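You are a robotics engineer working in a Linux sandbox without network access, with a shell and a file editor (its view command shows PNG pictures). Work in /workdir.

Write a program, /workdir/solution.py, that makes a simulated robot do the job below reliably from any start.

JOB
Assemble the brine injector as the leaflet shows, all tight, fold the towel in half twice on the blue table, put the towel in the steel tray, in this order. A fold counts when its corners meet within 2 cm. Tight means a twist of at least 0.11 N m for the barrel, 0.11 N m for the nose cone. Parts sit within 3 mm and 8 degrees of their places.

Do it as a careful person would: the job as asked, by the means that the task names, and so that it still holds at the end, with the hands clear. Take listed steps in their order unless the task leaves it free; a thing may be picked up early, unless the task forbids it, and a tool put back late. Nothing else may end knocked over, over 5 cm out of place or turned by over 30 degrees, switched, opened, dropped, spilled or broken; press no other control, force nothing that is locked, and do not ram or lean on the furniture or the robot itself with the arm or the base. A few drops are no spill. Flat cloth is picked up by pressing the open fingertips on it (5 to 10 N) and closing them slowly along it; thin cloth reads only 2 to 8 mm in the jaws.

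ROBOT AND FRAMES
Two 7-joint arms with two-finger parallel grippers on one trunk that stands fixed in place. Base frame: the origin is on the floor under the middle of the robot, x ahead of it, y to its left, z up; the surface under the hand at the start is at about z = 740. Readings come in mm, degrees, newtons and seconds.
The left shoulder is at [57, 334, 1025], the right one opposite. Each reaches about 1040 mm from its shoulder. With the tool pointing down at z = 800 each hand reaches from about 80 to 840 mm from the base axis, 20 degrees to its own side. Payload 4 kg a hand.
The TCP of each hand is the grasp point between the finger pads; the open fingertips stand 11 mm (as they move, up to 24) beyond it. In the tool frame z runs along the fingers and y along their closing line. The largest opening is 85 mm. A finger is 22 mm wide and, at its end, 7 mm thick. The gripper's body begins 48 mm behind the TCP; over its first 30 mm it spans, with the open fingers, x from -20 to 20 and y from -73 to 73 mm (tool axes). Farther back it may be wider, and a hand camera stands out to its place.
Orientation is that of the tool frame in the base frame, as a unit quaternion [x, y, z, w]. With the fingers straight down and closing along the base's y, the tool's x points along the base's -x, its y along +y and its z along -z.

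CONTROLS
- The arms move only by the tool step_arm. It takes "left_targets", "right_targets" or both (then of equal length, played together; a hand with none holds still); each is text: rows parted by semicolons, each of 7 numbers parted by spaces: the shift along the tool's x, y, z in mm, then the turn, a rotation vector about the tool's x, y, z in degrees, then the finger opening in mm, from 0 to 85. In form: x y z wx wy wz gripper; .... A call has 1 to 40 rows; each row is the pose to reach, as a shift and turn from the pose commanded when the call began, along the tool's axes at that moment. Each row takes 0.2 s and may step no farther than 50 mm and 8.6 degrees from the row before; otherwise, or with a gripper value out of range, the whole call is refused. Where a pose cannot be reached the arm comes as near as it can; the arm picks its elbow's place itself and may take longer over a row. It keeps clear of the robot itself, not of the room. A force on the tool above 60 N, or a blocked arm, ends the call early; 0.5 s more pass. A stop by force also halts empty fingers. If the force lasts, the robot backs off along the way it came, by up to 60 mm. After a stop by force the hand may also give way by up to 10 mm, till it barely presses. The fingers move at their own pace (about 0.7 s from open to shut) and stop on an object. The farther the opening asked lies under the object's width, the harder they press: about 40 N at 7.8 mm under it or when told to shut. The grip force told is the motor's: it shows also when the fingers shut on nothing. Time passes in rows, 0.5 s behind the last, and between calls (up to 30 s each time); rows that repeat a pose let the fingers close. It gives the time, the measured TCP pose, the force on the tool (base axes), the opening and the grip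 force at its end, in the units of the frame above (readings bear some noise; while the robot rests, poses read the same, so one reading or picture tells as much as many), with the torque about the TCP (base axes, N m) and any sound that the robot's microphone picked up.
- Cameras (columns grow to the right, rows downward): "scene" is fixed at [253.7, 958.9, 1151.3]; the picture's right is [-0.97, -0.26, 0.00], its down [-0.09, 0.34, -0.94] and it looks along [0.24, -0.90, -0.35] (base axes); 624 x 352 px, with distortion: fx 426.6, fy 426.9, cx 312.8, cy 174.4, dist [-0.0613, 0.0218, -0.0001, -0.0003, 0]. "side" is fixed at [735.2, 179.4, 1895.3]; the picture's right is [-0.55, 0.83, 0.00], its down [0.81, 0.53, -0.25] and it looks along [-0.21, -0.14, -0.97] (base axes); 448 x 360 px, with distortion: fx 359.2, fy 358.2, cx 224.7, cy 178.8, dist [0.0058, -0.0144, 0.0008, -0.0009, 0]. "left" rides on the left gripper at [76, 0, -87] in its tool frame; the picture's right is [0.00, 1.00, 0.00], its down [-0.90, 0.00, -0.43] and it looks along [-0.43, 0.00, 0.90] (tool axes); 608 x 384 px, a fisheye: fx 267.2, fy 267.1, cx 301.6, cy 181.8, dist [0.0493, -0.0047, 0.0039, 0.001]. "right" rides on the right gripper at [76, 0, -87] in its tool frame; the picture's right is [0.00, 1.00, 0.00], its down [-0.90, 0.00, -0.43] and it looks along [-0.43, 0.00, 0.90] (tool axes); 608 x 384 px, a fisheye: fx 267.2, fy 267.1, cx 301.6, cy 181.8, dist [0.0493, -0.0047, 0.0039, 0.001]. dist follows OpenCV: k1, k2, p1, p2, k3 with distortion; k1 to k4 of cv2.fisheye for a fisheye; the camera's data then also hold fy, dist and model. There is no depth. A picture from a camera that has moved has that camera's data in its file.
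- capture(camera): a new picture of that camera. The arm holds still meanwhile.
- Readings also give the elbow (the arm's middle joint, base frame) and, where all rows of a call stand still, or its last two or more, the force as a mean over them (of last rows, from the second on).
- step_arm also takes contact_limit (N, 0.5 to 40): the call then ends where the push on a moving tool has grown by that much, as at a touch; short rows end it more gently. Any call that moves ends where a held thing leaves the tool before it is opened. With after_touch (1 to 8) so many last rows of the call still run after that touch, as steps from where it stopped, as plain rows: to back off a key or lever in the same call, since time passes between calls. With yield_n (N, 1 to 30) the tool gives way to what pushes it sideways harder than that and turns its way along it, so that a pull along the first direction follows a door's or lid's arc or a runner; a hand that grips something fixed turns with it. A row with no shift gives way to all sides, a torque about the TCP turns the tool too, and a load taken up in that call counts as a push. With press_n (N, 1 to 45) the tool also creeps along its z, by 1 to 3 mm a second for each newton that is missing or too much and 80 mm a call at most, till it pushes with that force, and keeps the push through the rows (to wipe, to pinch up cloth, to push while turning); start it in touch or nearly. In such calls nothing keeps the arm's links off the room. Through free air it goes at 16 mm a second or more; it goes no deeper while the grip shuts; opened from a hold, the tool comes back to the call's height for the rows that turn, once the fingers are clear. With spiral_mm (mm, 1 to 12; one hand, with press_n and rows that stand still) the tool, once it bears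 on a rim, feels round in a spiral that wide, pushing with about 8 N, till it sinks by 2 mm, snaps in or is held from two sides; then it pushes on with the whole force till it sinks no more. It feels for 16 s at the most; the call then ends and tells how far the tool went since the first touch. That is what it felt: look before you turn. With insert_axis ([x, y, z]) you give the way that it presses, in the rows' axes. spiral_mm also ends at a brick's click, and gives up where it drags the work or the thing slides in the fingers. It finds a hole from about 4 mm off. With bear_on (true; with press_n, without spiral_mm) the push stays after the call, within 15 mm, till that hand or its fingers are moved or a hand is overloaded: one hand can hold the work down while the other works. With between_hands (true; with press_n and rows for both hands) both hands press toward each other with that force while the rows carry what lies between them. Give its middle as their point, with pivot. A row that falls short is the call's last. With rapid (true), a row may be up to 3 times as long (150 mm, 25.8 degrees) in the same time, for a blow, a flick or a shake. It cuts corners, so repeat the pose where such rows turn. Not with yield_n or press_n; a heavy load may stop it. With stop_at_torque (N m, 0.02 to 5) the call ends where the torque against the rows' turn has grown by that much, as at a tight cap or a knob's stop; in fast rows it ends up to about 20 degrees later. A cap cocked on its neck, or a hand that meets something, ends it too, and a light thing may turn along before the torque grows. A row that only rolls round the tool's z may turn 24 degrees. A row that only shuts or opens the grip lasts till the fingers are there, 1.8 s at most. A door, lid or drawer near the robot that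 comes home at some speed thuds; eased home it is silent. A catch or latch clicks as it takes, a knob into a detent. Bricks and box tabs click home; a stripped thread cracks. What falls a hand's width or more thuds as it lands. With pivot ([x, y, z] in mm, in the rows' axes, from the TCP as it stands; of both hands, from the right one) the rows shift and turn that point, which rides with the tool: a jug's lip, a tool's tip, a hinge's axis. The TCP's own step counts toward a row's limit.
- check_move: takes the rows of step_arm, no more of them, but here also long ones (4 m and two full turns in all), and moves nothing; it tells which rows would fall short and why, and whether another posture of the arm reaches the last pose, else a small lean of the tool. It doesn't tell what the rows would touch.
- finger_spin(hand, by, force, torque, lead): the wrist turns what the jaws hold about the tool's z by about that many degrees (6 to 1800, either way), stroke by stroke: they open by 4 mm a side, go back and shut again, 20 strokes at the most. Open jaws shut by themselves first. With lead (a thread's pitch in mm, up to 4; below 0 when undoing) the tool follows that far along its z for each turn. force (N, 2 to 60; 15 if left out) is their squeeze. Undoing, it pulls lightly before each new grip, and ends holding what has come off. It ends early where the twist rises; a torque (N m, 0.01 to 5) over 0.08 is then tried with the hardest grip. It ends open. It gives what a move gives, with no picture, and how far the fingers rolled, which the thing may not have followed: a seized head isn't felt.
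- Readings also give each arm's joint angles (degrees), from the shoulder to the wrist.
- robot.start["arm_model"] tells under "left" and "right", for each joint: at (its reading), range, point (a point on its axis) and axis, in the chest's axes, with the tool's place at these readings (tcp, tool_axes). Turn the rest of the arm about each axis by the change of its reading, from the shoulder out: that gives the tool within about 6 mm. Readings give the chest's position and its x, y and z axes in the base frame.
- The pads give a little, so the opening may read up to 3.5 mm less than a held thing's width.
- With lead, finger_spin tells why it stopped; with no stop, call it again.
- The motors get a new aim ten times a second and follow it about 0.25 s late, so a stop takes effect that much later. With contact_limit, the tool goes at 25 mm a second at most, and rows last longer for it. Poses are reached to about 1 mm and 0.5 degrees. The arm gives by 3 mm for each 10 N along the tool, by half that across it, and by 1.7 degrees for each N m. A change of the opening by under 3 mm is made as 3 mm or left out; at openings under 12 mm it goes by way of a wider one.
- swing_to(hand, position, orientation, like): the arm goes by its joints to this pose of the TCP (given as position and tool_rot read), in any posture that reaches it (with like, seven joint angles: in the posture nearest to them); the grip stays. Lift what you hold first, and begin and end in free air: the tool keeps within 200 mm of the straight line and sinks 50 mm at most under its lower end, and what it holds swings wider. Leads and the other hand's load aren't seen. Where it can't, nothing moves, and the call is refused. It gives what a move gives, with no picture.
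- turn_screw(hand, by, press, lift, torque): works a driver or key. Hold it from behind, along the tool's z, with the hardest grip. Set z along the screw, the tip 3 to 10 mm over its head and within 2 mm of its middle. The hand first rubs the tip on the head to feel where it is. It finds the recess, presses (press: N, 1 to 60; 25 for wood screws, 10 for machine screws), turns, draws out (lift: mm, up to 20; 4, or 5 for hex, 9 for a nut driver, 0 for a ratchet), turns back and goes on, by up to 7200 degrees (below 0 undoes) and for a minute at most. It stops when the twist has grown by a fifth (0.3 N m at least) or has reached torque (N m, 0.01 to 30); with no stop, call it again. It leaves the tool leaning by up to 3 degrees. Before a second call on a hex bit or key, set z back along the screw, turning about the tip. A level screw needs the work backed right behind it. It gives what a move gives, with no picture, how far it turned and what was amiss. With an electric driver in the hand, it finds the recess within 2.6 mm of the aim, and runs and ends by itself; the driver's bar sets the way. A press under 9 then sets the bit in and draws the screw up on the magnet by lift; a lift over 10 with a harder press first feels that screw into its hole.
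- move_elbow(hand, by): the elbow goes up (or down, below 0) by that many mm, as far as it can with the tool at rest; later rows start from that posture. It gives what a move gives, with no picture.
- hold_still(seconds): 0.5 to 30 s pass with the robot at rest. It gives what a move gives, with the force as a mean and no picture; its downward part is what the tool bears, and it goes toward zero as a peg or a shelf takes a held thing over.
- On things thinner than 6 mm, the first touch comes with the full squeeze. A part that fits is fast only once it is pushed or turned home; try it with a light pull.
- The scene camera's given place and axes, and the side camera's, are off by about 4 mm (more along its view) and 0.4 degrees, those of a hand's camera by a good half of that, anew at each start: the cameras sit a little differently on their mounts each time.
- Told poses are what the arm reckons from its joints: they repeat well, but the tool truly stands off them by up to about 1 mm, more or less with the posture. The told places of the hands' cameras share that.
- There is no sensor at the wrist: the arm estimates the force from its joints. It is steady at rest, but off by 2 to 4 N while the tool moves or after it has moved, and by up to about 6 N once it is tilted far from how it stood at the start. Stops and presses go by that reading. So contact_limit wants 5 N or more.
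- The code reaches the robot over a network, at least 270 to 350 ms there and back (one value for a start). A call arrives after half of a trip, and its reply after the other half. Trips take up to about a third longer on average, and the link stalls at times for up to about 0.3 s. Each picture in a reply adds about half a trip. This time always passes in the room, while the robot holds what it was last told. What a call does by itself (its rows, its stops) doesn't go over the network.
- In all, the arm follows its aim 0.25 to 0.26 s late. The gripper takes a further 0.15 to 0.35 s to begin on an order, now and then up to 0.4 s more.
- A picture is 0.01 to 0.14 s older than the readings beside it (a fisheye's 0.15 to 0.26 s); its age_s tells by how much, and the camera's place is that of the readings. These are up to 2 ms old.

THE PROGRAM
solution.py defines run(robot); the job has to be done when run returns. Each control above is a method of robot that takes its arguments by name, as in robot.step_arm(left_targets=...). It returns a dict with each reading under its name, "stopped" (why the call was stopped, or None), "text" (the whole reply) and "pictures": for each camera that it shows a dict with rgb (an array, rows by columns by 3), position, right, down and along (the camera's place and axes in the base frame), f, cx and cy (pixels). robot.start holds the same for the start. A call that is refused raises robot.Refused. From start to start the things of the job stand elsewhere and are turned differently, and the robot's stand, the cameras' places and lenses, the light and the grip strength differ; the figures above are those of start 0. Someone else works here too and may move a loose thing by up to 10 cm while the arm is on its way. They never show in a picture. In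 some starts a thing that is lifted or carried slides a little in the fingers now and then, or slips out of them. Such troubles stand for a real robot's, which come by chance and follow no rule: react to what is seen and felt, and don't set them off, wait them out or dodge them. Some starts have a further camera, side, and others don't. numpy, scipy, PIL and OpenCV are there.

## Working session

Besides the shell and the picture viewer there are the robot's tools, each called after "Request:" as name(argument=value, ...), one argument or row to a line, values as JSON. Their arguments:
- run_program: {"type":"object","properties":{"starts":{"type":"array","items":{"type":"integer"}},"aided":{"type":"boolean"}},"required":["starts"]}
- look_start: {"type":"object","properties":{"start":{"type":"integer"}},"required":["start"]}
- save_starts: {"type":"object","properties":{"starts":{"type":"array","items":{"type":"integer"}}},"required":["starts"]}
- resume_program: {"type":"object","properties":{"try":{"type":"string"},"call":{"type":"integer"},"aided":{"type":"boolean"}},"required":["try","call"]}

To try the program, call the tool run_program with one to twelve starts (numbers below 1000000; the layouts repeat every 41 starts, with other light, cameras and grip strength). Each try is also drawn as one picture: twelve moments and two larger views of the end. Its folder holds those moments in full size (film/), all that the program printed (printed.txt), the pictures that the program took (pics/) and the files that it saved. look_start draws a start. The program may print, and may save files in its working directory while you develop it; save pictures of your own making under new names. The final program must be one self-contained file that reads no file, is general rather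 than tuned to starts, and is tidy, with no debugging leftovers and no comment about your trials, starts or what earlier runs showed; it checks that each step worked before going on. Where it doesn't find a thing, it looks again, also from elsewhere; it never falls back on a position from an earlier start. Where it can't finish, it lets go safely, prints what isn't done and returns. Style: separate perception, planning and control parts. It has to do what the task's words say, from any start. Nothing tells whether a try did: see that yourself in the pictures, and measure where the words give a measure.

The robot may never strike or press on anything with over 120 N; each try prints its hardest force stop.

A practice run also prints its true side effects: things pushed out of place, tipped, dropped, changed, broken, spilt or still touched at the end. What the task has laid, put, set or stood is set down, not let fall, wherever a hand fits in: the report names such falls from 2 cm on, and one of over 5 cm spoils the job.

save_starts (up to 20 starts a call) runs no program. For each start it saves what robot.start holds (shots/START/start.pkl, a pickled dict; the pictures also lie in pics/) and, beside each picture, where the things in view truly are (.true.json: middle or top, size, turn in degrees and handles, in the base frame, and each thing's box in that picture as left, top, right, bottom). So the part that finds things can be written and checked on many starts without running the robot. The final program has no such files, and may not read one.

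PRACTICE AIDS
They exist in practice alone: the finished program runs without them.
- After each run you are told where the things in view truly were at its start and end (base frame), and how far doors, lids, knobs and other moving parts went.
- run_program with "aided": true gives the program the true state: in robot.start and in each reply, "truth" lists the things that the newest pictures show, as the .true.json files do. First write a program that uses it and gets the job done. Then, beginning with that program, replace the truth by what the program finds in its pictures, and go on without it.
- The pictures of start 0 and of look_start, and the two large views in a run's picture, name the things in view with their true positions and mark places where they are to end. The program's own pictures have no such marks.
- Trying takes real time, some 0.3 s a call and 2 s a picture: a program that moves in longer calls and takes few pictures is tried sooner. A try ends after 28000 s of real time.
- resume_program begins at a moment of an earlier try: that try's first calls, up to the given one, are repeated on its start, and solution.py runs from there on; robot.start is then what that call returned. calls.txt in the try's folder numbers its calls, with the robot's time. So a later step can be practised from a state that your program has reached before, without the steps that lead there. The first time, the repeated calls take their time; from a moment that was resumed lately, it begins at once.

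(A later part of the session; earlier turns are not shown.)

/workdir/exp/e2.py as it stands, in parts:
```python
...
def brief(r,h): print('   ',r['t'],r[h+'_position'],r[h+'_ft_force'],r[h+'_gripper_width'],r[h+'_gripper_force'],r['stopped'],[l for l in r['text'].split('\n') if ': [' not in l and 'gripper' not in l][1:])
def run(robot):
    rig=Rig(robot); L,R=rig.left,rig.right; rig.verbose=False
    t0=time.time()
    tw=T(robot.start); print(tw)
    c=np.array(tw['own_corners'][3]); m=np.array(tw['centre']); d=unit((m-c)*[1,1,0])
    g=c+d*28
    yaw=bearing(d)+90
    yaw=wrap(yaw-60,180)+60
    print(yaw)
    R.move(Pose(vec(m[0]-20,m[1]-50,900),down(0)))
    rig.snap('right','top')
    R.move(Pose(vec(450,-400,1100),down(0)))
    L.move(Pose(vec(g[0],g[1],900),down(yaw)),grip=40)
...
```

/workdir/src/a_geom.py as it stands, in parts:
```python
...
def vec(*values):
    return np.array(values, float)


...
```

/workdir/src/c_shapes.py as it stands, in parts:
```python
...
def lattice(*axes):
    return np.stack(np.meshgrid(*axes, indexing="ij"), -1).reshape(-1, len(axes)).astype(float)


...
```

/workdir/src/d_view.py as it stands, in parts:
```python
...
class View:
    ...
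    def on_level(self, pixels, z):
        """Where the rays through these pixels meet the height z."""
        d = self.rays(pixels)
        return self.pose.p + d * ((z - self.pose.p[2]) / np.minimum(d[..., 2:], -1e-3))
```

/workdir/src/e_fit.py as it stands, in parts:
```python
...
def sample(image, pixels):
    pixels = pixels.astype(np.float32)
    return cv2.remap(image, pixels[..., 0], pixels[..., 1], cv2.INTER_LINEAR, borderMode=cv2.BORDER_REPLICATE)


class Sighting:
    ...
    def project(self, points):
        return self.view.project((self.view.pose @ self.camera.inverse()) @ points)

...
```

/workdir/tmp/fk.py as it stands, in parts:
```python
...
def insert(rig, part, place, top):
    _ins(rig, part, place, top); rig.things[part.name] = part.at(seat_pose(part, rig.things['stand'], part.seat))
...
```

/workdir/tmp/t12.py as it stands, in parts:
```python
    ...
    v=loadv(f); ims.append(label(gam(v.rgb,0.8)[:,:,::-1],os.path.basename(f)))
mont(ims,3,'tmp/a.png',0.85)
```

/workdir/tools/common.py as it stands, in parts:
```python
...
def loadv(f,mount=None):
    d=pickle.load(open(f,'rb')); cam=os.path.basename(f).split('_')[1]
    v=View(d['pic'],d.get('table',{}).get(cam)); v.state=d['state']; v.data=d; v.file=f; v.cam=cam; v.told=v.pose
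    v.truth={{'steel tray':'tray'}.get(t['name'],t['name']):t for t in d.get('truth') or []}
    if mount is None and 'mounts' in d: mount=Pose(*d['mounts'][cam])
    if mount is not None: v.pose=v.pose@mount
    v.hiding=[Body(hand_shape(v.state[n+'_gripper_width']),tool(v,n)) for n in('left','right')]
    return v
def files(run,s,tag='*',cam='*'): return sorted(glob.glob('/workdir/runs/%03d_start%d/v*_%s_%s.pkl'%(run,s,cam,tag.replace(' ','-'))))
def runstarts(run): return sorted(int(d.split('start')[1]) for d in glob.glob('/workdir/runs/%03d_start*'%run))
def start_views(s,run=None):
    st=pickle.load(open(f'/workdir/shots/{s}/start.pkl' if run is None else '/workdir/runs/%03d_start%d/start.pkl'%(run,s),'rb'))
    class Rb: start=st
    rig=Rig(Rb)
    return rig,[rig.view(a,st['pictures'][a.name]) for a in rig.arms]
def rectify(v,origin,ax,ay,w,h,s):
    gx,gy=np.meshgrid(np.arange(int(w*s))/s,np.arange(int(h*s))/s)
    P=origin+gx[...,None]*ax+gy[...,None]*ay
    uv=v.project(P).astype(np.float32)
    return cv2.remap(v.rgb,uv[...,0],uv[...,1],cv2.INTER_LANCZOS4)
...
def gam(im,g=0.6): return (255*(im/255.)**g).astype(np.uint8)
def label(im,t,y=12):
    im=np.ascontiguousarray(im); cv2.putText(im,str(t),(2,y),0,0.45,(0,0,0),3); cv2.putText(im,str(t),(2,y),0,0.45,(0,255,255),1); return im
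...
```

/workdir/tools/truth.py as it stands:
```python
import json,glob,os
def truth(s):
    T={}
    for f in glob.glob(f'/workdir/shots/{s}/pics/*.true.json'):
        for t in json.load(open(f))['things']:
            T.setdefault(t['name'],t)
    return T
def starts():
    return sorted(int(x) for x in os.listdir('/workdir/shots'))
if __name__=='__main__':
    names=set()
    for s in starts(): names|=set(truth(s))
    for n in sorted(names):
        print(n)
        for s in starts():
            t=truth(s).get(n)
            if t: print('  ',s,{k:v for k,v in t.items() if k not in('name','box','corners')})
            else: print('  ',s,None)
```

```bash
cd /workdir; cat tools/common.py tools/fake.py tools/build.sh tools/lv.sh tools/par.sh tools/moves.py tools/times.py; cat exp/e4.py; cat tmp/t3.py; ls runs; du -sh runs shots tmp; df -h /workdir | tail -1
```

```text
import sys,glob,pickle,json,os,time
sys.path.insert(0,'/workdir/src'); sys.path.insert(0,'/workdir/tools')
for _f in sorted(glob.glob('/workdir/src/*.py')): exec(compile(open(_f).read(),_f,'exec'))
from mont import mont
from truth import truth,starts
np.set_printoptions(precision=2,suppress=True,linewidth=170)
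I=Pose(np.zeros(3))
def tool(v,n): return Pose(v.state[n+'_position'],Rotation.from_quat(v.state[n+'_tool_rot']).as_matrix())
def loadv(f,mount=None):
    d=pickle.load(open(f,'rb')); cam=os.path.basename(f).split('_')[1]
    v=View(d['pic'],d.get('table',{}).get(cam)); v.state=d['state']; v.data=d; v.file=f; v.cam=cam; v.told=v.pose
    v.truth={{'steel tray':'tray'}.get(t['name'],t['name']):t for t in d.get('truth') or []}
    if mount is None and 'mounts' in d: mount=Pose(*d['mounts'][cam])
    if mount is not None: v.pose=v.pose@mount
    v.hiding=[Body(hand_shape(v.state[n+'_gripper_width']),tool(v,n)) for n in('left','right')]
    return v
def files(run,s,tag='*',cam='*'): return sorted(glob.glob('/workdir/runs/%03d_start%d/v*_%s_%s.pkl'%(run,s,cam,tag.replace(' ','-'))))
def runstarts(run): return sorted(int(d.split('start')[1]) for d in glob.glob('/workdir/runs/%03d_start*'%run))
def start_views(s,run=None):
    st=pickle.load(open(f'/workdir/shots/{s}/start.pkl' if run is None else '/workdir/runs/%03d_start%d/start.pkl'%(run,s),'rb'))
    class Rb: start=st
    rig=Rig(Rb)
    return rig,[rig.view(a,st['pictures'][a.name]) for a in rig.arms]
def rectify(v,origin,ax,ay,w,h,s):
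    gx,gy=np.meshgrid(np.arange(int(w*s))/s,np.arange(int(h*s))/s)
    P=origin+gx[...,None]*ax+gy[...,None]*ay
    uv=v.project(P).astype(np.float32)
    return cv2.remap(v.rgb,uv[...,0],uv[...,1],cv2.INTER_LANCZOS4)
def save(f,rgb): cv2.imwrite(f,np.ascontiguousarray(rgb[:,:,::-1]))
def grid(im,s,x0,y0,step=20):
    im=np.ascontiguousarray(im)
    for x in range(int(np.ceil(x0/step))*step,int(x0+im.shape[1]/s),step):
        cv2.line(im,(int((x-x0)*s),0),(int((x-x0)*s),im.shape[0]),(0,255,0),1); cv2.putText(im,str(x),(int((x-x0)*s)+2,10),0,0.4,(255,255,0))
    for y in range(int(np.ceil(y0/step))*step,int(y0+im.shape[0]/s),step):
        cv2.line(im,(0,int((y-y0)*s)),(im.shape[1],int((y-y0)*s)),(0,255,0),1); cv2.putText(im,str(y),(2,int((y-y0)*s)-2),0,0.4,(255,255,0))
    return im
def gam(im,g=0.6): return (255*(im/255.)**g).astype(np.uint8)
def label(im,t,y=12):
    im=np.ascontiguousarray(im); cv2.putText(im,str(t),(2,y),0,0.45,(0,0,0),3); cv2.putText(im,str(t),(2,y),0,0.45,(0,255,255),1); return im
def crop(v,p,half,size,g=0.75):
    """BGR crop round a 3D point, half = mm"""
    c=v.project(p); h=half*v.focal[0]/norm(p-v.pose.p)
    gx,gy=np.meshgrid(*[np.linspace(-h,h,size)]*2)
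    return np.ascontiguousarray(gam(cv2.remap(v.rgb,np.float32(gx+c[0]),np.float32(gy+c[1]),cv2.INTER_CUBIC),g)[:,:,::-1])
def draw(v,bodies,p,half,size,g=0.75):
    im=crop(v,p,half,size,g); c=v.project(p); h=half*v.focal[0]/norm(p-v.pose.p)
    for b in bodies:
        pts,_,_=outline(b.shape,b.pose,v.pose.p,(),half/25)
        for q in (v.project(pts)-c+h)*(size-1)/(2*h):
            x,y=q.round().astype(int)
            if 0<=x<size and 0<=y<size: im[y:y+2,x:x+2]=(0,255,0)
    return im
def overlay(s,scale=4,pad=14,size=None):
    pts=s.project(s.body.pose@s.local)
    if len(pts)==0: return np.zeros((50,50,3),np.uint8)
    lo=np.maximum(pts.min(0)-pad,0).astype(int); hi=(pts.max(0)+pad).astype(int)
    crop=gam(s.view.rgb,0.75)[lo[1]:hi[1],lo[0]:hi[0],::-1]
    if size: scale=size/max(crop.shape[:2])
    im=cv2.resize(crop,None,fx=scale,fy=scale,interpolation=cv2.INTER_CUBIC)
    for p,e,t in zip(pts,s.edges,s.trust):
        q=((p-lo+0.5)*scale-0.5).round().astype(int); cv2.circle(im,tuple(map(int,q)),1,(0,0,255),-1)
        if t>0.3: q=((e-lo+0.5)*scale-0.5).round().astype(int); cv2.circle(im,tuple(map(int,q)),1,(0,255,0),-1)
    return im
def tune(build,d,free,reach=(4,3,2,1.5,1.5),verbose=True):
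    """build(d) -> list of lists of sightings. Coordinate search on dims."""
    d=np.array(d,float)
    def cost(dd,r):
        num=den=0
        for S in build(dd):
            fit(S,(r,r))
            for s in S:
                e=s.linearise()[0]; num+=(s.trust*np.exp(-0.5*(e/(0.45*r))**2)).sum(); den+=len(e)
        return -num/den
    for r in reach:
        h=0.17*r
        for i in free:
            e=np.zeros(len(d)); e[i]=h
            a,b,c=cost(d-e,r),cost(d,r),cost(d+e,r)
            cur=a-2*b+c
            st=np.clip(0.5*(a-c)/cur,-1.5,1.5) if cur>1e-5 else (np.sign(a-c) if abs(a-c)>1e-3 else 0)
            d=d+st*e
        if verbose: print(r,d,round(cost(d,r),3),flush=True)
    return d
def true_body(t):
    shape=PART[t['name']].shape
    R=turn(Z,t['yaw']+(90 if t['name'] in('plunger','winged cap') else 0))@turn(Y,t['tilt'])
    p=resting(PART[t['name']],t['centre'],R,max(740,t['foot_top_z'][0])); q=Pose(np.array(t['centre'])-R@shape.middle,R)
    return PART[t['name']].at(p if abs(p.p[2]-q.p[2])<1.1 else q)
PART={p.name:p for p in PARTS}
def true_scene(s):
    T=truth(s); t=np.array(T['blue table']['top']); th={'table':TABLE}
    th['table top']=Body(TABLE_TOP,Pose(t)); th['stand']=Body(STAND,Pose(t+[-50,245,0]))
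    if 'drying board' in T: b=T['drying board']; th['board']=Body(BOARD,on_table(*b['centre'][:2],b['yaw']+90))
    if 'leaflet' in T:
        l=T['leaflet']; R=turn(Z,wrap(l['yaw']+90,180)); th['leaflet']=Body(LEAFLET,Pose(vec(*l['centre'][:2],740)-R@vec(96,0,0),R@LEAFLET_LEAN))
    for n in PART:
        if n in T: th[n]=true_body(T[n])
    return th
"""Kinematic stand-in for the robot: catches coding errors before a real try."""
import sys,pickle,json,glob,os,copy,time
import numpy as np
from scipy.spatial.transform import Rotation
sys.path.insert(0,'/workdir/tools')
from truth import truth
class Refused(Exception): pass
class Fake:
    Refused=Refused
    def __init__(self,s,G):
        self.G=G; self.start=pickle.load(open(f'/workdir/shots/{s}/start.pkl','rb')); self.start['truth']=list(truth(s).values())
        self.r={k:v for k,v in self.start.items() if k not in('pictures','truth')}; self.r['stopped']=None; self.r['text']=''
        self.K={n:G['Kinematics'](self.start,n) for n in('left','right')}
    def pose(self,n): return self.G['Pose'](self.r[n+'_position'],Rotation.from_quat(self.r[n+'_tool_rot']).as_matrix())
    def swing_to(self,hand,position,orientation,like):
        self.r=dict(self.r); self.r['t']+=1.3+np.abs(np.array(like)-self.r[hand+'_joint angles']).max()/20
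        self.r[hand+'_position']=position; self.r[hand+'_tool_rot']=orientation; self.r[hand+'_joint angles']=like; return self.r
    def step_arm(self,**kw):
        self.r=dict(self.r)
        for n in('left','right'):
            if n+'_targets' in kw:
                rows=np.array([[float(x) for x in r.split()] for r in kw[n+'_targets'].split(';')]); assert len(rows)<=40
                P=self.pose(n)@self.G['Pose'](rows[-1,:3],self.G['from_rotvec'](rows[-1,3:6]))
                self.r[n+'_position']=P.p.tolist(); self.r[n+'_tool_rot']=Rotation.from_matrix(P.R).as_quat().tolist(); self.r[n+'_gripper_width']=rows[-1,6]
                q,c=self.K[n].postures([P]); c=c[0]+np.abs(q[0]-self.r[n+'_joint angles']).max(-1)/3
                if np.isinf(c.min()): print('FAKE: out of reach',n,P.p)
                else: self.r[n+'_joint angles']=q[0,c.argmin()].tolist()
        self.r['t']+=0.8+0.2*len(rows); return self.r
    def hold_still(self,**kw): return self.r
    def finger_spin(self,**kw): return self.r
    def capture(self,camera): return {'pictures':{camera:self.start['pictures'][camera]},'stopped':None,'text':''}
if __name__=='__main__':
    os.makedirs('/workdir/tmp/fake',exist_ok=True); os.chdir('/workdir/tmp/fake')
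    for s in sys.argv[1:]:
        for f in glob.glob('*.pkl'): os.remove(f)
        G={}; exec(compile(open('/workdir/solution.py').read(),'solution.py','exec'),G); t=time.time()
        F=Fake(int(s),G); G['run'](F); print(s,'sim %.0f cpu %.1f'%(F.r['t'],time.time()-t),[l.strip() for l in open('log.txt') if 'FAIL' in l])
#!/bin/sh
cd /workdir
if [ -n "$1" ]; then cat src/*.py exp/dbg.py "$@" > solution.py; else cat src/*.py > solution.py; fi
python -m py_compile solution.py && wc -l solution.py
#!/bin/bash
# lv.sh run start [from-regex] [to-regex]: compact log
f=$(printf 'runs/%03d_start%d/log.txt' $1 $2)
sed -n "/${3:-.}/,/${4:-ZZZZ}/p" /workdir/$f | sed -E "s/(left|right) joints allow a turn about the tool's z of: \[[^]]*\]//g; s/: the force on the tool changed by as much as was asked; the commanded pose now lies on the row's line, as far along as the tool got/ TOUCH/; s/step_arm //; s/\{'contact_limit': ([0-9.]+)\}/cl\1/; s/ +/ /g"
#!/bin/bash
# par.sh script starts... : run on two cores
S=$1; shift; export OMP_NUM_THREADS=1 OPENBLAS_NUM_THREADS=1
printf '%s\n' "$@" | xargs -P2 -n1 python $S
"""moves.py run start names...: when did things move (by truth in the pictures)"""
import sys,glob,pickle,os,numpy as np
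run,s=map(int,sys.argv[1:3]); last={}
for f in sorted(glob.glob('/workdir/runs/%03d_start%d/v*.pkl'%(run,s))):
    d=pickle.load(open(f,'rb'))
    for t in d.get('truth') or []:
        if t['name'] in sys.argv[3:] and 'centre' in t:
            c=np.array(t['centre'])
            if t['name'] not in last or np.linalg.norm(c-last[t['name']][0])>2.5: print(os.path.basename(f),'t=%.0f'%d['state']['t'],t['name'],c,t.get('tilt'),t.get('yaw'),'(prev seen %s)'%last.get(t['name'],(0,''))[1])
            last[t['name']]=c,os.path.basename(f)[:4]
import sys,re,collections
run=int(sys.argv[1])
for s in sys.argv[2:]:
    T=collections.Counter(); N=collections.Counter(); last=0; pics=0
    for l in open('/workdir/runs/%03d_start%s/log.txt'%(run,s)):
        if '.pkl' in l: pics+=1
        m=re.match(r'\s+#\d+ (\w+) t=([\d.]+) (\w)',l)
        if m:
            k=m[1][:5]+'_'+m[3]+('+pic' if pics else '')+('+cl' if 'contact_limit' in l else ''); T[k]+=float(m[2])-last; N[k]+=1; last=float(m[2]); pics=0
    print(s,{k:'%d/%.0fs'%(N[k],v) for k,v in T.most_common()})
def run(robot):
    robot = Spy(robot); rig = robot.rig = Rig(robot); L, R = rig.arms
    V = [rig.view(a, robot.start['pictures'][a.name]) for a in rig.arms]
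    table, _ = locate_table(V)
    rig.things['lid'] = Body(Shape(Box((0, -600, 0), (340, 500, 265))), table)
    TAG[0] = 'over'
    for arm, y in ((L, 330), (R, -170)):
        poses = [Pose(vec(table.p[0] + dx, table.p[1] + y, 1065), down(yaw, pitch)) for dx in (-30, -80, -130, -200) for yaw in (160, 180, 200) for pitch in (-20, -30)]
        try:
            rig.travel(arm, *rig.planner.best_of(arm, poses, np.arange(len(poses)) / 12))
        except Exception as e: log('FAIL', repr(e))
        V.append(rig.look(arm))
    del rig.things['lid']
    tray, _ = locate_slab(V, 'white', (-127, -107), (127, 107), 20, np.arange(-90, 90, 6))
    for v in V: v.hiding.append(Body(Shape(Box((-120, -100, 0), (120, 100, 20))), tray)); del v.open_to_view
    leaf, sc = locate_leaflet(V); log('leaf', leaf.p, bearing(leaf.R[:, 0]), sc)
    rig.things['leaflet'] = Body(Shape(Box((0, -215, -15), (300, 215, 8))), leaf @ Pose(np.zeros(3), LEAFLET_LEAN))
    S = np.array(TRUTH['blue table']['top']) + [-50, 245, 0]
    rig.things['stand'] = Body(STAND, Pose(S))
    def go(arm, poses, costs=0.0):
        best = rig.planner.best_of(arm, poses, costs)
        if best is None: log('FAIL no pose', TAG[0]); return False
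        try: rig.travel(arm, *best); return True
        except Trouble as e: log('FAIL', TAG[0], e); return False
    rig.things['tall'] = Body(Shape(Box((-340, 50, 0), (200, 615, 135))), table)
    TAG[0] = 'park'; go(R, [Pose(vec(x, -400, 1000), down(yaw)) for x in (400, 500) for yaw in (150, 180, 210)])
    for x in (20, -130, -270):
        TAG[0] = 'survey'
        C = [(yaw, pitch, d) for yaw in (165, 180, 195) for pitch in (0, -10, -20, -30, -40) for d in (300, 340, 380)]
        if go(L, [viewpoint(table @ vec(x, 360, 0), d, down(yaw, pitch), 14) for yaw, pitch, d in C], np.array([abs(p + 10) / 20 + (d - 300) / 60 for _, p, d in C])): rig.look(L)
    del rig.things['tall']
    for n in SHAPES:
        if n in TRUTH: rig.things[n] = true_body(n)
    TAG[0] = 'stand'
    for yaw in (250, 160, 70):
        if go(L, [viewpoint(S + [-10, 0, 35], d, down(yaw + dy, pitch)) for d in (215, 240) for dy in (-15, 0, 15) for pitch in (0, -15, 15)]): rig.look(L)
    for n in SHAPES:
        if n not in rig.things: continue
        TAG[0] = n; b = rig.things[n]
        C = [(yaw, pitch, d) for yaw in range(0, 360, 20) for pitch in (0, -20, 20, -40, 40) for d in (165, 200)]
        if go(L, [viewpoint(b.middle, d, down(yaw, pitch), 2) for yaw, pitch, d in C], np.array([abs(p) / 25 + (d - 165) / 40 for _, p, d in C])):
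            rig.look(L)
            P = L.pose
            if go(L, [P.shifted(P.R @ vec(dx, dy, -dz)) for dy in (-75, 75) for dx, dz in ((-45, 0), (-45, 30), (-45, 60))]): rig.look(L)
    TAG[0] = 'helper'
    go(L, [Pose(vec(450, 500, 1000), down(yaw)) for yaw in range(0, 360, 30)])
    for yaw in (-90, -120):
        if go(R, [viewpoint(S + [0, 0, 110], d, down(yaw + dy, pitch), 18) for d in (210, 240) for dy in (-10, 0, 10) for pitch in (-55, -65, -75)]): rig.look(R)
    log('done')
import sys; sys.path.insert(0,'tools')
from common import *
MM=pickle.load(open('tmp/mounts5.pkl','rb')); F=pickle.load(open('tmp/furn5.pkl','rb'))
np.set_printoptions(precision=1)
SH={'table top':TABLE_TOP,'board':BOARD,'tray':TRAY,'leaflet':LEAFLET,'stand':STAND}
def furniture(s): return {'table':TABLE,**{n:Body(SH[n],Pose(*F[s][n])) for n in SH}}
def err(b,t,part):
    if b is None: return 99,99,'none'
    tb=true_body(t); d=b.middle-tb.middle; tilt=angle_between(b.axis,Z)
    a=abs(tilt-t['tilt']) if not part.either_way_up else min(abs(tilt-t['tilt']),abs(180-tilt-t['tilt']))
    y=wrap(bearing(b.pose.R[:,1])-t['yaw'],180) if part.wings else wrap(bearing(b.axis)-t['yaw']) if t['tilt']>60 else 0
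    return norm(d),a,'%s t%.0f/%d y%.0f'%(d,tilt,t['tilt'],y)
if __name__=='__main__':
  ORDER=[CAP,CONE,PISTON,COLLAR,GUARD,NEEDLE,PLUNGER,NOZZLE,BARREL,SPRING]; R={}
  for s in map(int,sys.argv[1:]):
    V=[loadv(f,Pose(MM[s]['left'])) for f in files(5,s,'survey')+files(5,s,'over','left')]
    T=dict(truth(s)); [T.update(v.truth) for v in V]
    things=furniture(s); t0=time.time(); out='%2d'%s
    for p in ORDER:
        b,sc=search(p,V,things); e=err(b,T[p.name],p)
        if b is not None: things[p.name]=b
        out+=' %s %.2f'%(p.name.split()[-1][:4],sc)+(' [%s]'%e[2] if e[0]>4 or e[1]>12 else '')
    print(out,'%.0fs'%(time.time()-t0),flush=True)
    pickle.dump({n:(b.pose.p,b.pose.R) for n,b in things.items()},open('tmp/things5_%d.pkl'%s,'wb'))
002_start11
003_start0
003_start10
003_start2
003_start8
004_start11
005_start0
005_start10
005_start12
005_start14
005_start16
005_start19
005_start2
005_start3
005_start4
005_start5
005_start7
005_start9
006_start0
006_start1
006_start17
857M	runs
73M	shots
76M	tmp
/dev/vda        252G  2.4G   79G   3% /
```

View /workdir/start0/pics/000_side.png

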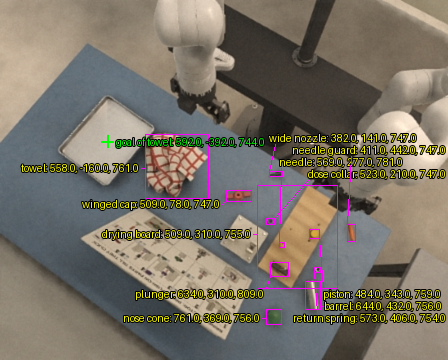

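View /workdir/start0/pics/000_scene.png

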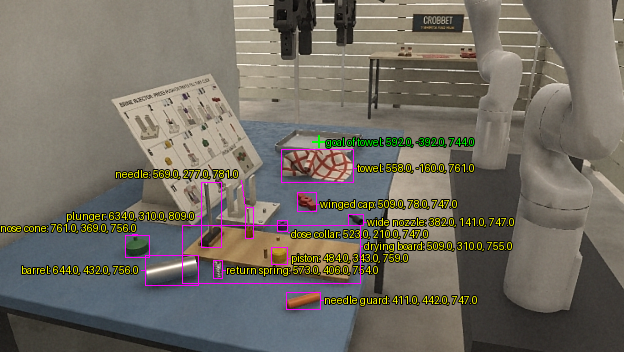

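```bash
cd /workdir; cat exp/e2.py; ls runs/003_start0 | head -50; cat tools/mont.py; python - <<'E'
import sys; sys.path.insert(0,'tools')
from common import *
print(truth(0)['towel'])
ims=[]
for s in runstarts(5):
    T=truth(s); c=np.array(T['towel']['centre'],float)
    v=loadv(files(5,s,'over','right')[0])
    im=rectify(v,vec(c[0]+170,c[1]+170,750),-Y,-X,340,340,1.15)
    for k in T['towel'].get('own_corners',[]):
        p=v.on_level(v.project(np.array(k,float)),750); q=(int((c[1]+170-p[1])*1.15),int((c[0]+170-p[0])*1.15)); im=np.ascontiguousarray(im); cv2.circle(im,q,5,(0,255,0),1); cv2.putText(im,'%d'%(k[2]-740),(q[0]+5,q[1]),0,0.4,(0,255,0))
    ims.append(label(gam(im,0.8)[:,:,::-1],s))
cv2.imwrite('tmp/a.png',np.vstack([np.hstack(ims[i:i+4]) for i in (0,4,8)]))
E
```

```text
import time
def tip(w): return 11+math.sqrt(57.15**2-(37.1-(85-w)/2)**2)-43.5
def T(r,n='towel'):
    for t in r.get('truth',[]):
        if t['name']==n: return t
def brief(r,h): print('   ',r['t'],r[h+'_position'],r[h+'_ft_force'],r[h+'_gripper_width'],r[h+'_gripper_force'],r['stopped'],[l for l in r['text'].split('\n') if ': [' not in l and 'gripper' not in l][1:])
def run(robot):
    rig=Rig(robot); L,R=rig.left,rig.right; rig.verbose=False
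    t0=time.time()
    tw=T(robot.start); print(tw)
    c=np.array(tw['own_corners'][3]); m=np.array(tw['centre']); d=unit((m-c)*[1,1,0])
    g=c+d*28
    yaw=bearing(d)+90
    yaw=wrap(yaw-60,180)+60
    print(yaw)
    R.move(Pose(vec(m[0]-20,m[1]-50,900),down(0)))
    rig.snap('right','top')
    R.move(Pose(vec(450,-400,1100),down(0)))
    L.move(Pose(vec(g[0],g[1],900),down(yaw)),grip=40)
    r=L.move(Pose(vec(g[0],g[1],740+tip(40)+12),down(yaw))); brief(r,'left')
    rig.snap('left','pre')
    P=L.pose
    r=rig.call('step_arm',left_targets=L.text([P]*8,[40]*8),press_n=7); brief(r,'left')
    P=L.pose
    gs=list(np.linspace(40,0,12))+[0]*3
    r=rig.call('step_arm',left_targets=L.text([P]*len(gs),gs),press_n=7); brief(r,'left')
    L.grip=0
    print('time',time.time()-t0)
    r=L.move(P.shifted(Z*60),step=15); brief(r,'left')
    rig.snap('left','up')
    r=L.move(Pose(vec(m[0]-60,m[1],1230),down(yaw)),step=25); brief(r,'left')
    print('time',time.time()-t0)
    R.cam_to(vec(m[0]-60,m[1]-330,1050),down(90,60))
    r=rig.call('capture',camera='right'); print(T(r))
    r=rig.call('capture',camera='scene'); print(T(r))
    R.move(Pose(vec(450,-500,1100),down(0)))
    print('time',time.time()-t0)
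    # lay down dragging towards the robot
    r=L.move(Pose(vec(m[0]+60,m[1]-60,1130),down(yaw)),step=25); brief(r,'left')
    r=L.move(Pose(vec(m[0]-120,m[1]+60,830),down(yaw)),step=25); brief(r,'left')
    r=L.move(Pose(vec(m[0]-160,m[1]+90,775),down(yaw)),step=25); brief(r,'left')
    r=L.move(L.pose,grip=40,hold=3)
    r=L.move(Pose(vec(m[0]-20,m[1],950),down(0)),grip=85)
    r=rig.call('capture',camera='left'); print(T(r))
    print('time',time.time()-t0)
calls.txt
film
film.png
pics
printed.txt
solution.py
v001_right_top.pkl
v002_left_pre.pkl
v003_left_up.pkl
import sys, cv2, numpy as np
def mont(files, cols, out, scale=1.0, labels=True):
    ims=[]
    for f in files:
        im=cv2.imread(f) if isinstance(f,str) else f
        if im is None: continue
        if scale!=1: im=cv2.resize(im,None,fx=scale,fy=scale,interpolation=cv2.INTER_CUBIC if scale>1 else cv2.INTER_AREA)
        im=im.copy()
        if labels and isinstance(f,str): cv2.putText(im,'/'.join(f.split('/')[-3:])[-34:],(3,12),cv2.FONT_HERSHEY_SIMPLEX,0.4,(0,255,255),1)
        ims.append(im)
    h=max(i.shape[0] for i in ims); w=max(i.shape[1] for i in ims)
    rows=(len(ims)+cols-1)//cols
    M=np.zeros((rows*h,cols*w,3),np.uint8)
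    for k,i in enumerate(ims):
        M[(k//cols)*h:(k//cols)*h+i.shape[0],(k%cols)*w:(k%cols)*w+i.shape[1]]=i
    cv2.imwrite(out,M)
if __name__=='__main__':
    mont(sys.argv[4:],int(sys.argv[2]),sys.argv[1],float(sys.argv[3]))
{'name': 'towel', 'centre': [558.0, -160.0, 761.0], 'corners': [[647.0, -180.0, 750.0], [632.0, -96.0, 741.0], [453.0, -79.0, 743.0], [493.0, -271.0, 756.0]], 'top_z': 810.0, 'own_corners': [[557.0, -99.0, 745.0], [647.0, -180.0, 750.0], [607.0, -212.0, 762.0], [453.0, -79.0, 743.0]], 'lies_open': 0.3, 'box': [145, 134, 208, 198]}
```

View /workdir/tmp/a.png

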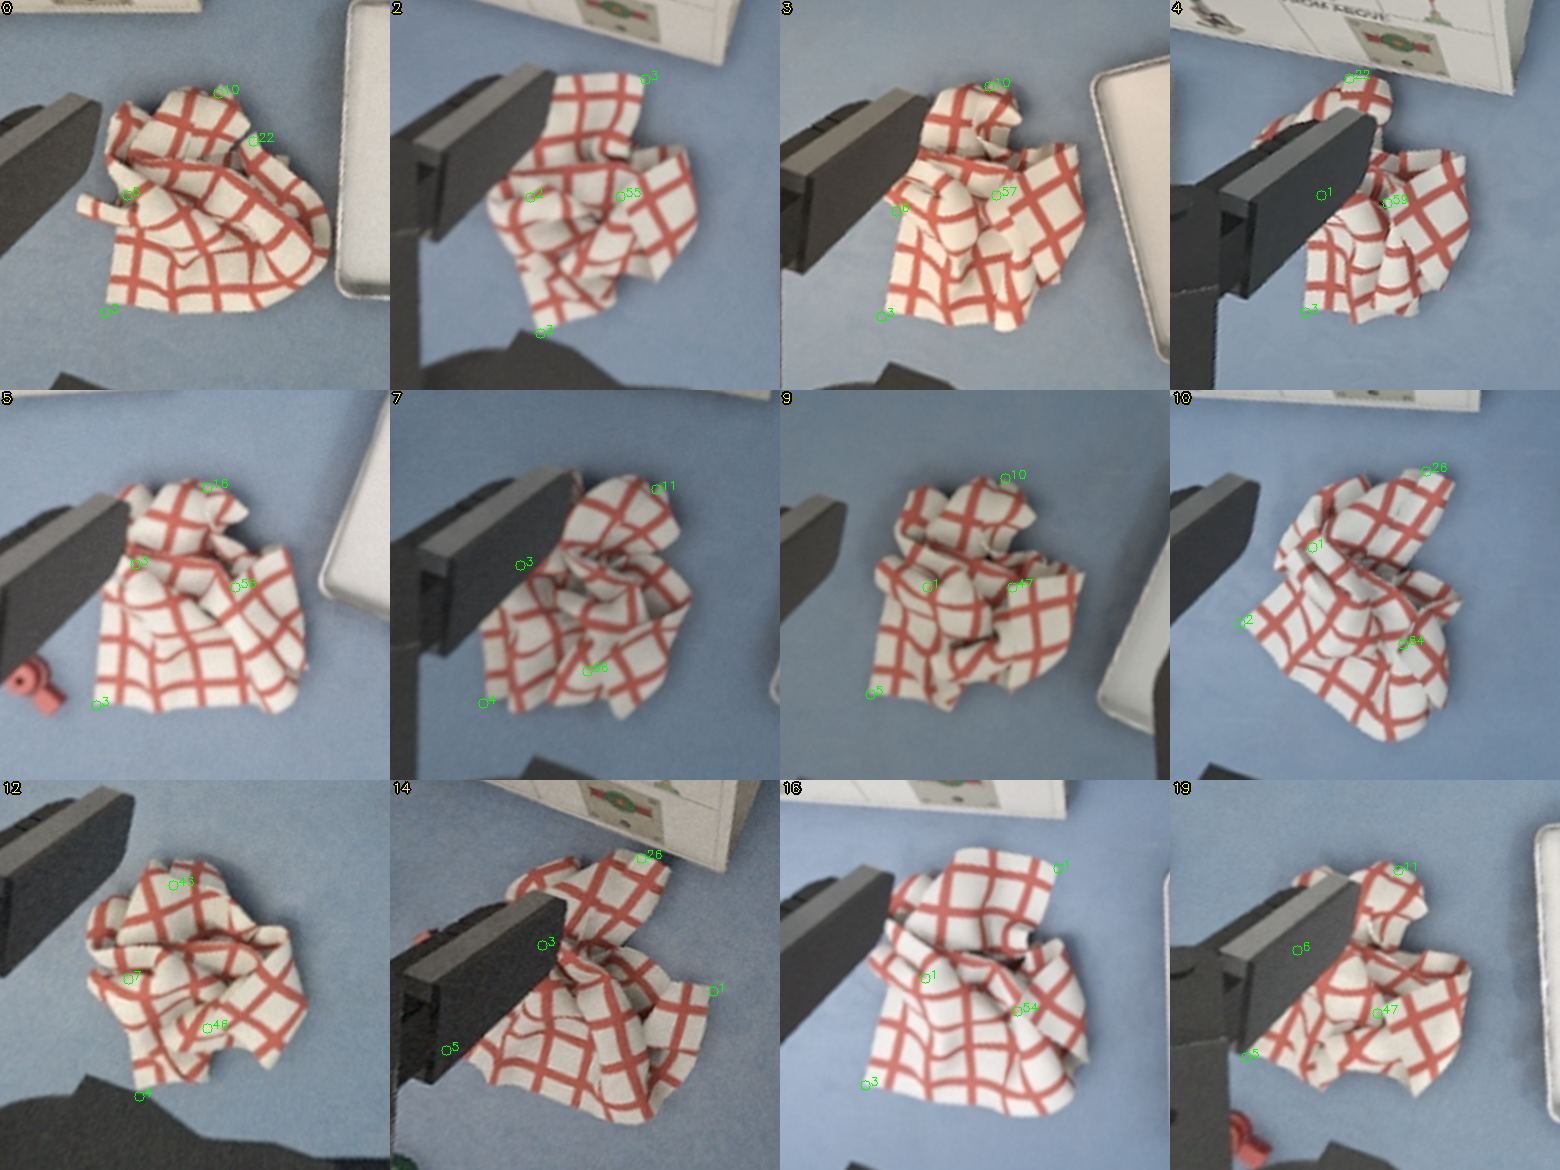

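```bash
cd /workdir; ls runs/003_start*/pics | head -40; cat runs/003_start0/printed.txt | cut -c1-420; python tools/mont.py tmp/a.png 3 0.85 $(for s in 0 2 8 10; do ls runs/003_start$s/pics/*.png | tail -3; done)
```

```text
runs/003_start0/pics:
000_left.json
000_left.png
000_right.json
000_right.png
000_scene.json
000_scene.png
000_side.json
000_side.png
002_right.json
002_right.png
008_left.json
008_left.png
013_left.json
013_left.png
017_right.json
017_right.png
018_scene.json
018_scene.png
027_left.json
027_left.png

runs/003_start10/pics:
000_left.json
000_left.png
000_right.json
000_right.png
000_scene.json
000_scene.png
000_side.json
000_side.png
002_right.json
002_right.png
008_left.json
008_left.png
013_left.json
013_left.png
017_right.json
017_right.png
018_scene.json
{'name': 'towel', 'centre': [558.0, -160.0, 761.0], 'corners': [[647.0, -180.0, 750.0], [632.0, -96.0, 741.0], [453.0, -79.0, 743.0], [493.0, -271.0, 756.0]], 'top_z': 810.0, 'own_corners': [[557.0, -99.0, 745.0], [647.0, -180.0, 750.0], [607.0, -212.0, 762.0], [453.0, -79.0, 743.0]], 'lies_open': 0.3}
52.35237935989235
    10.6 [474.8, -96.3, 775.2] [0.1, -0.2, -0.1] 40.0 0.0 None []
    13.5 [475.7, -96.1, 763.6] [-0.5, 0.9, 7.0] 40.4 0.8 None []
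    22.5 [475.8, -97.3, 765.6] [0.2, 0.6, 6.9] 2.4 20.3 None []
time 88.44213104248047
    24.4 [474.8, -94.6, 818.0] [1.1, 0.2, -1.1] 2.4 20.2 None []
    28.3 [489.1, -137.1, 1086.3] [0.2, -0.4, -1.0] 2.4 20.1 None ['left hand out of reach, approached as far as the arm can: row 12 (row 12: joint 4, 6 at its end (1 is at the shoulder); short by 23.0 mm and 0.0 degrees)']
time 130.72269225120544
{'name': 'towel', 'centre': [498.0, -151.0, 867.0], 'corners': [[622.0, -194.0, 741.0], [549.0, -66.0, 808.0], [459.0, -60.0, 832.0], [456.0, -226.0, 757.0]], 'top_z': 1075.0, 'own_corners': [[459.0, -60.0, 832.0], [622.0, -194.0, 741.0], [453.0, -122.0, 757.0], [481.0, -136.0, 1052.0]], 'lies_open': 0.21}
{'name': 'towel', 'centre': [498.0, -151.0, 867.0], 'corners': [[622.0, -194.0, 741.0], [545.0, -63.0, 809.0], [455.0, -60.0, 833.0], [456.0, -226.0, 757.0]], 'top_z': 1075.0, 'own_corners': [[455.0, -60.0, 833.0], [622.0, -194.0, 741.0], [451.0, -122.0, 757.0], [481.0, -136.0, 1052.0]], 'lies_open': 0.21}
time 169.19252943992615
    36.1 [489.1, -137.6, 1085.9] [-1.1, 0.6, -0.9] 2.4 20.4 None ['left hand out of reach, approached as far as the arm can: row 1 (row 1: joint 4, 6 at its end (1 is at the shoulder); short by 23.0 mm and 0.0 degrees)']
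    39.5 [438.4, -99.7, 829.7] [0.8, -0.7, -0.5] 2.4 20.4 None []
    41.1 [398.1, -70.3, 775.5] [1.1, -0.8, -0.6] 2.4 20.4 None []
{'name': 'towel', 'centre': [467.0, -156.0, 755.0], 'corners': [[620.0, -195.0, 741.0], [516.0, -75.0, 743.0], [378.0, -58.0, 741.0], [421.0, -245.0, 763.0]], 'top_z': 793.0, 'own_corners': [[464.0, -52.0, 747.0], [620.0, -195.0, 741.0], [437.0, -122.0, 741.0], [378.0, -58.0, 741.0]], 'lies_open': 0.33}
time 245.40625643730164
```

View /workdir/tmp/a.png

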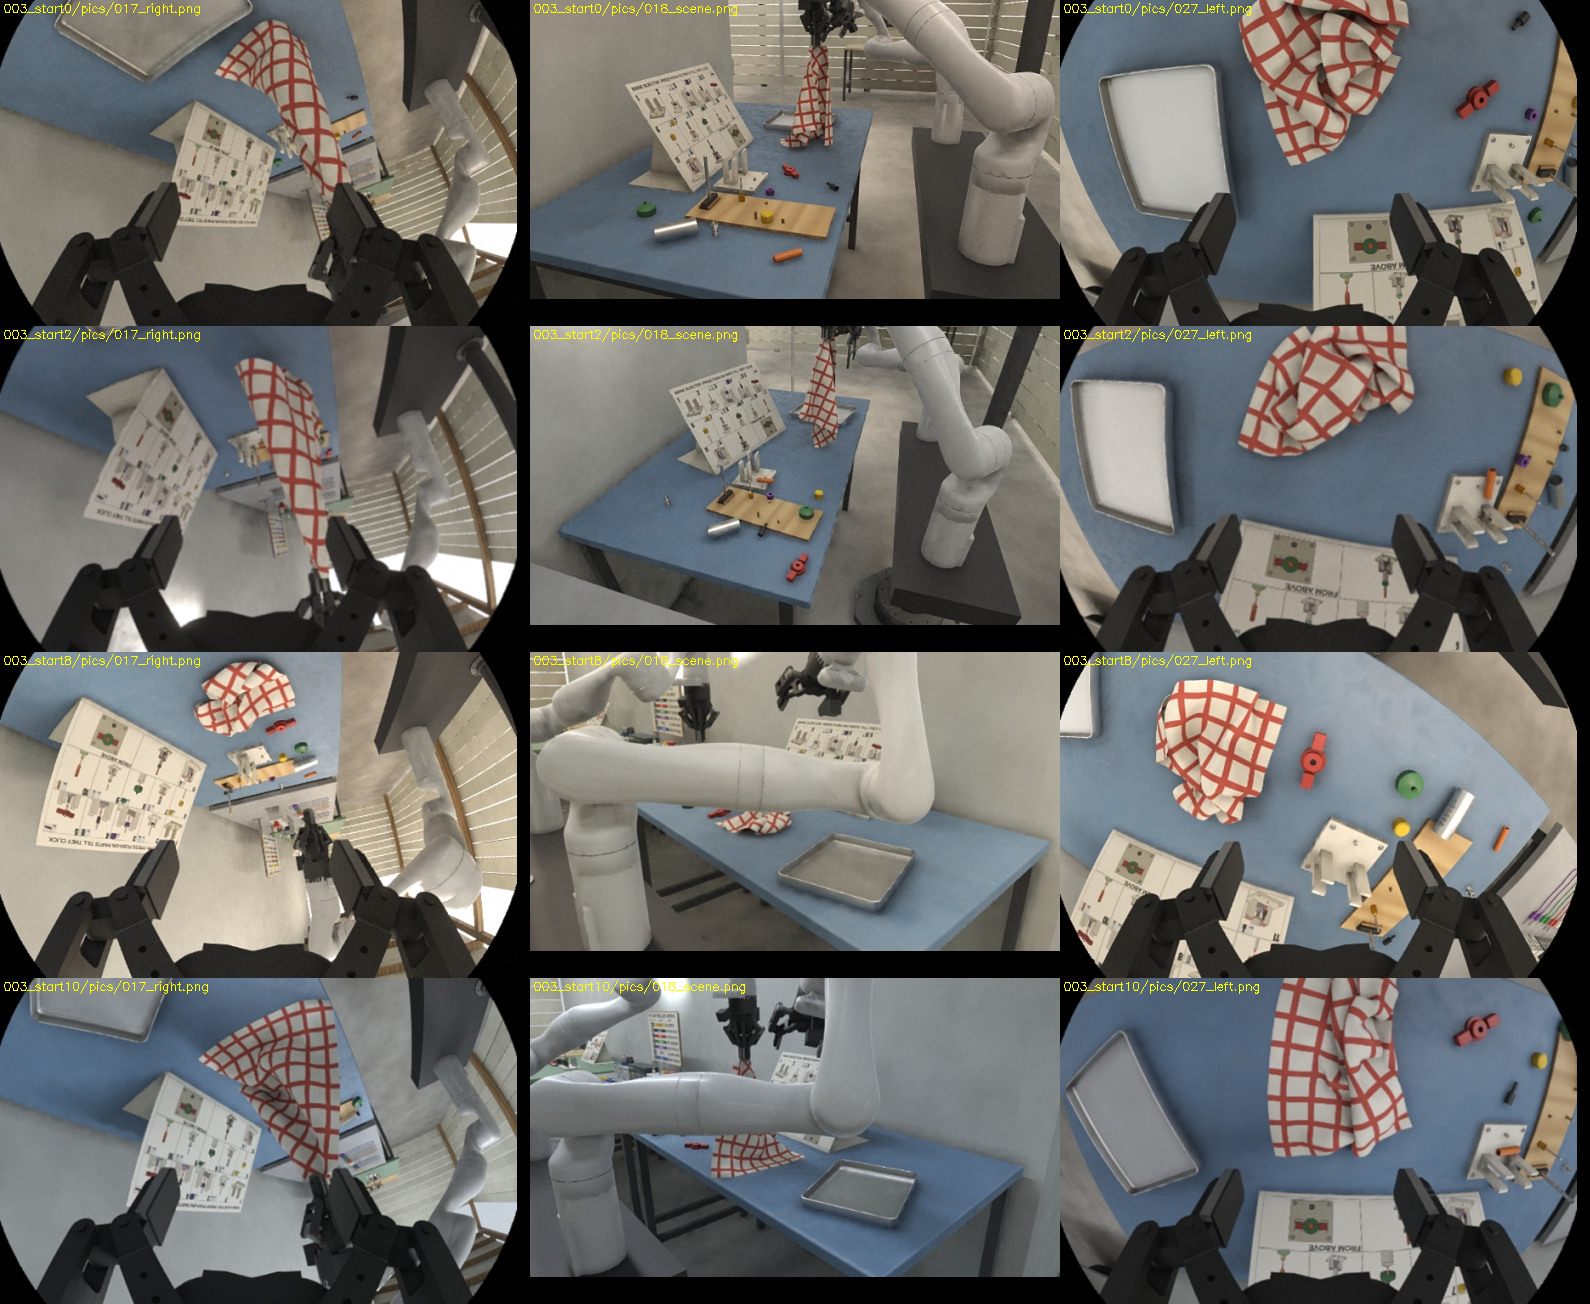

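```bash
cd /workdir
python - <<'E'
import sys; sys.path.insert(0,'tools')
from common import *
for s in (0,2,7,12,16):
    T=truth(s); c=np.array(T['towel']['centre'],float)
    v=loadv(files(5,s,'over','right')[0])
    P=lattice(np.arange(-60,60,1.5),np.arange(-60,60,1.5),[0])+c*[1,1,0]+755*Z
    px=v.project(P); ok=sample(np.float32(v.open_to_view),px[None])[0]>0.9
    t=sample(v.tint,px[None])[0][ok]; l=sample(v.light,px[None])[0][ok]
    print(s,'u',np.percentile(t[:,0],[2,10,30,50,70,80,90,98]),'v',np.percentile(t[:,1],[2,10,50,90,98]),'l',np.percentile(l,[2,10,50,90]))
r=start_views(0)[0]; print(r.left.kinematics.limits.T)
E
```

```text
0 u [0.   0.02 0.07 0.2  0.4  0.52 0.62 0.71] v [-0.13 -0.1  -0.03 -0.    0.02] l [0.37 0.52 0.82 1.18]
2 u [0.   0.02 0.06 0.17 0.34 0.44 0.54 0.66] v [-0.08 -0.07 -0.02 -0.    0.06] l [0.42 0.56 0.84 1.15]
7 u [0.03 0.05 0.11 0.21 0.35 0.44 0.56 0.67] v [-0.12 -0.09 -0.05 -0.03 -0.02] l [0.38 0.51 0.78 1.12]
12 u [0.   0.02 0.07 0.18 0.38 0.49 0.6  0.7 ] v [-0.15 -0.1  -0.04  0.    0.02] l [0.28 0.41 0.77 1.09]
16 u [-0.    0.01  0.06  0.16  0.32  0.41  0.52  0.63] v [-0.07 -0.05 -0.01  0.02  0.03] l [0.33 0.52 0.89 1.21]
[[-175. -126. -175.    2. -175. -117. -175.]
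 [ 175.  126.  175.  145.  175.  117.  175.]]
```

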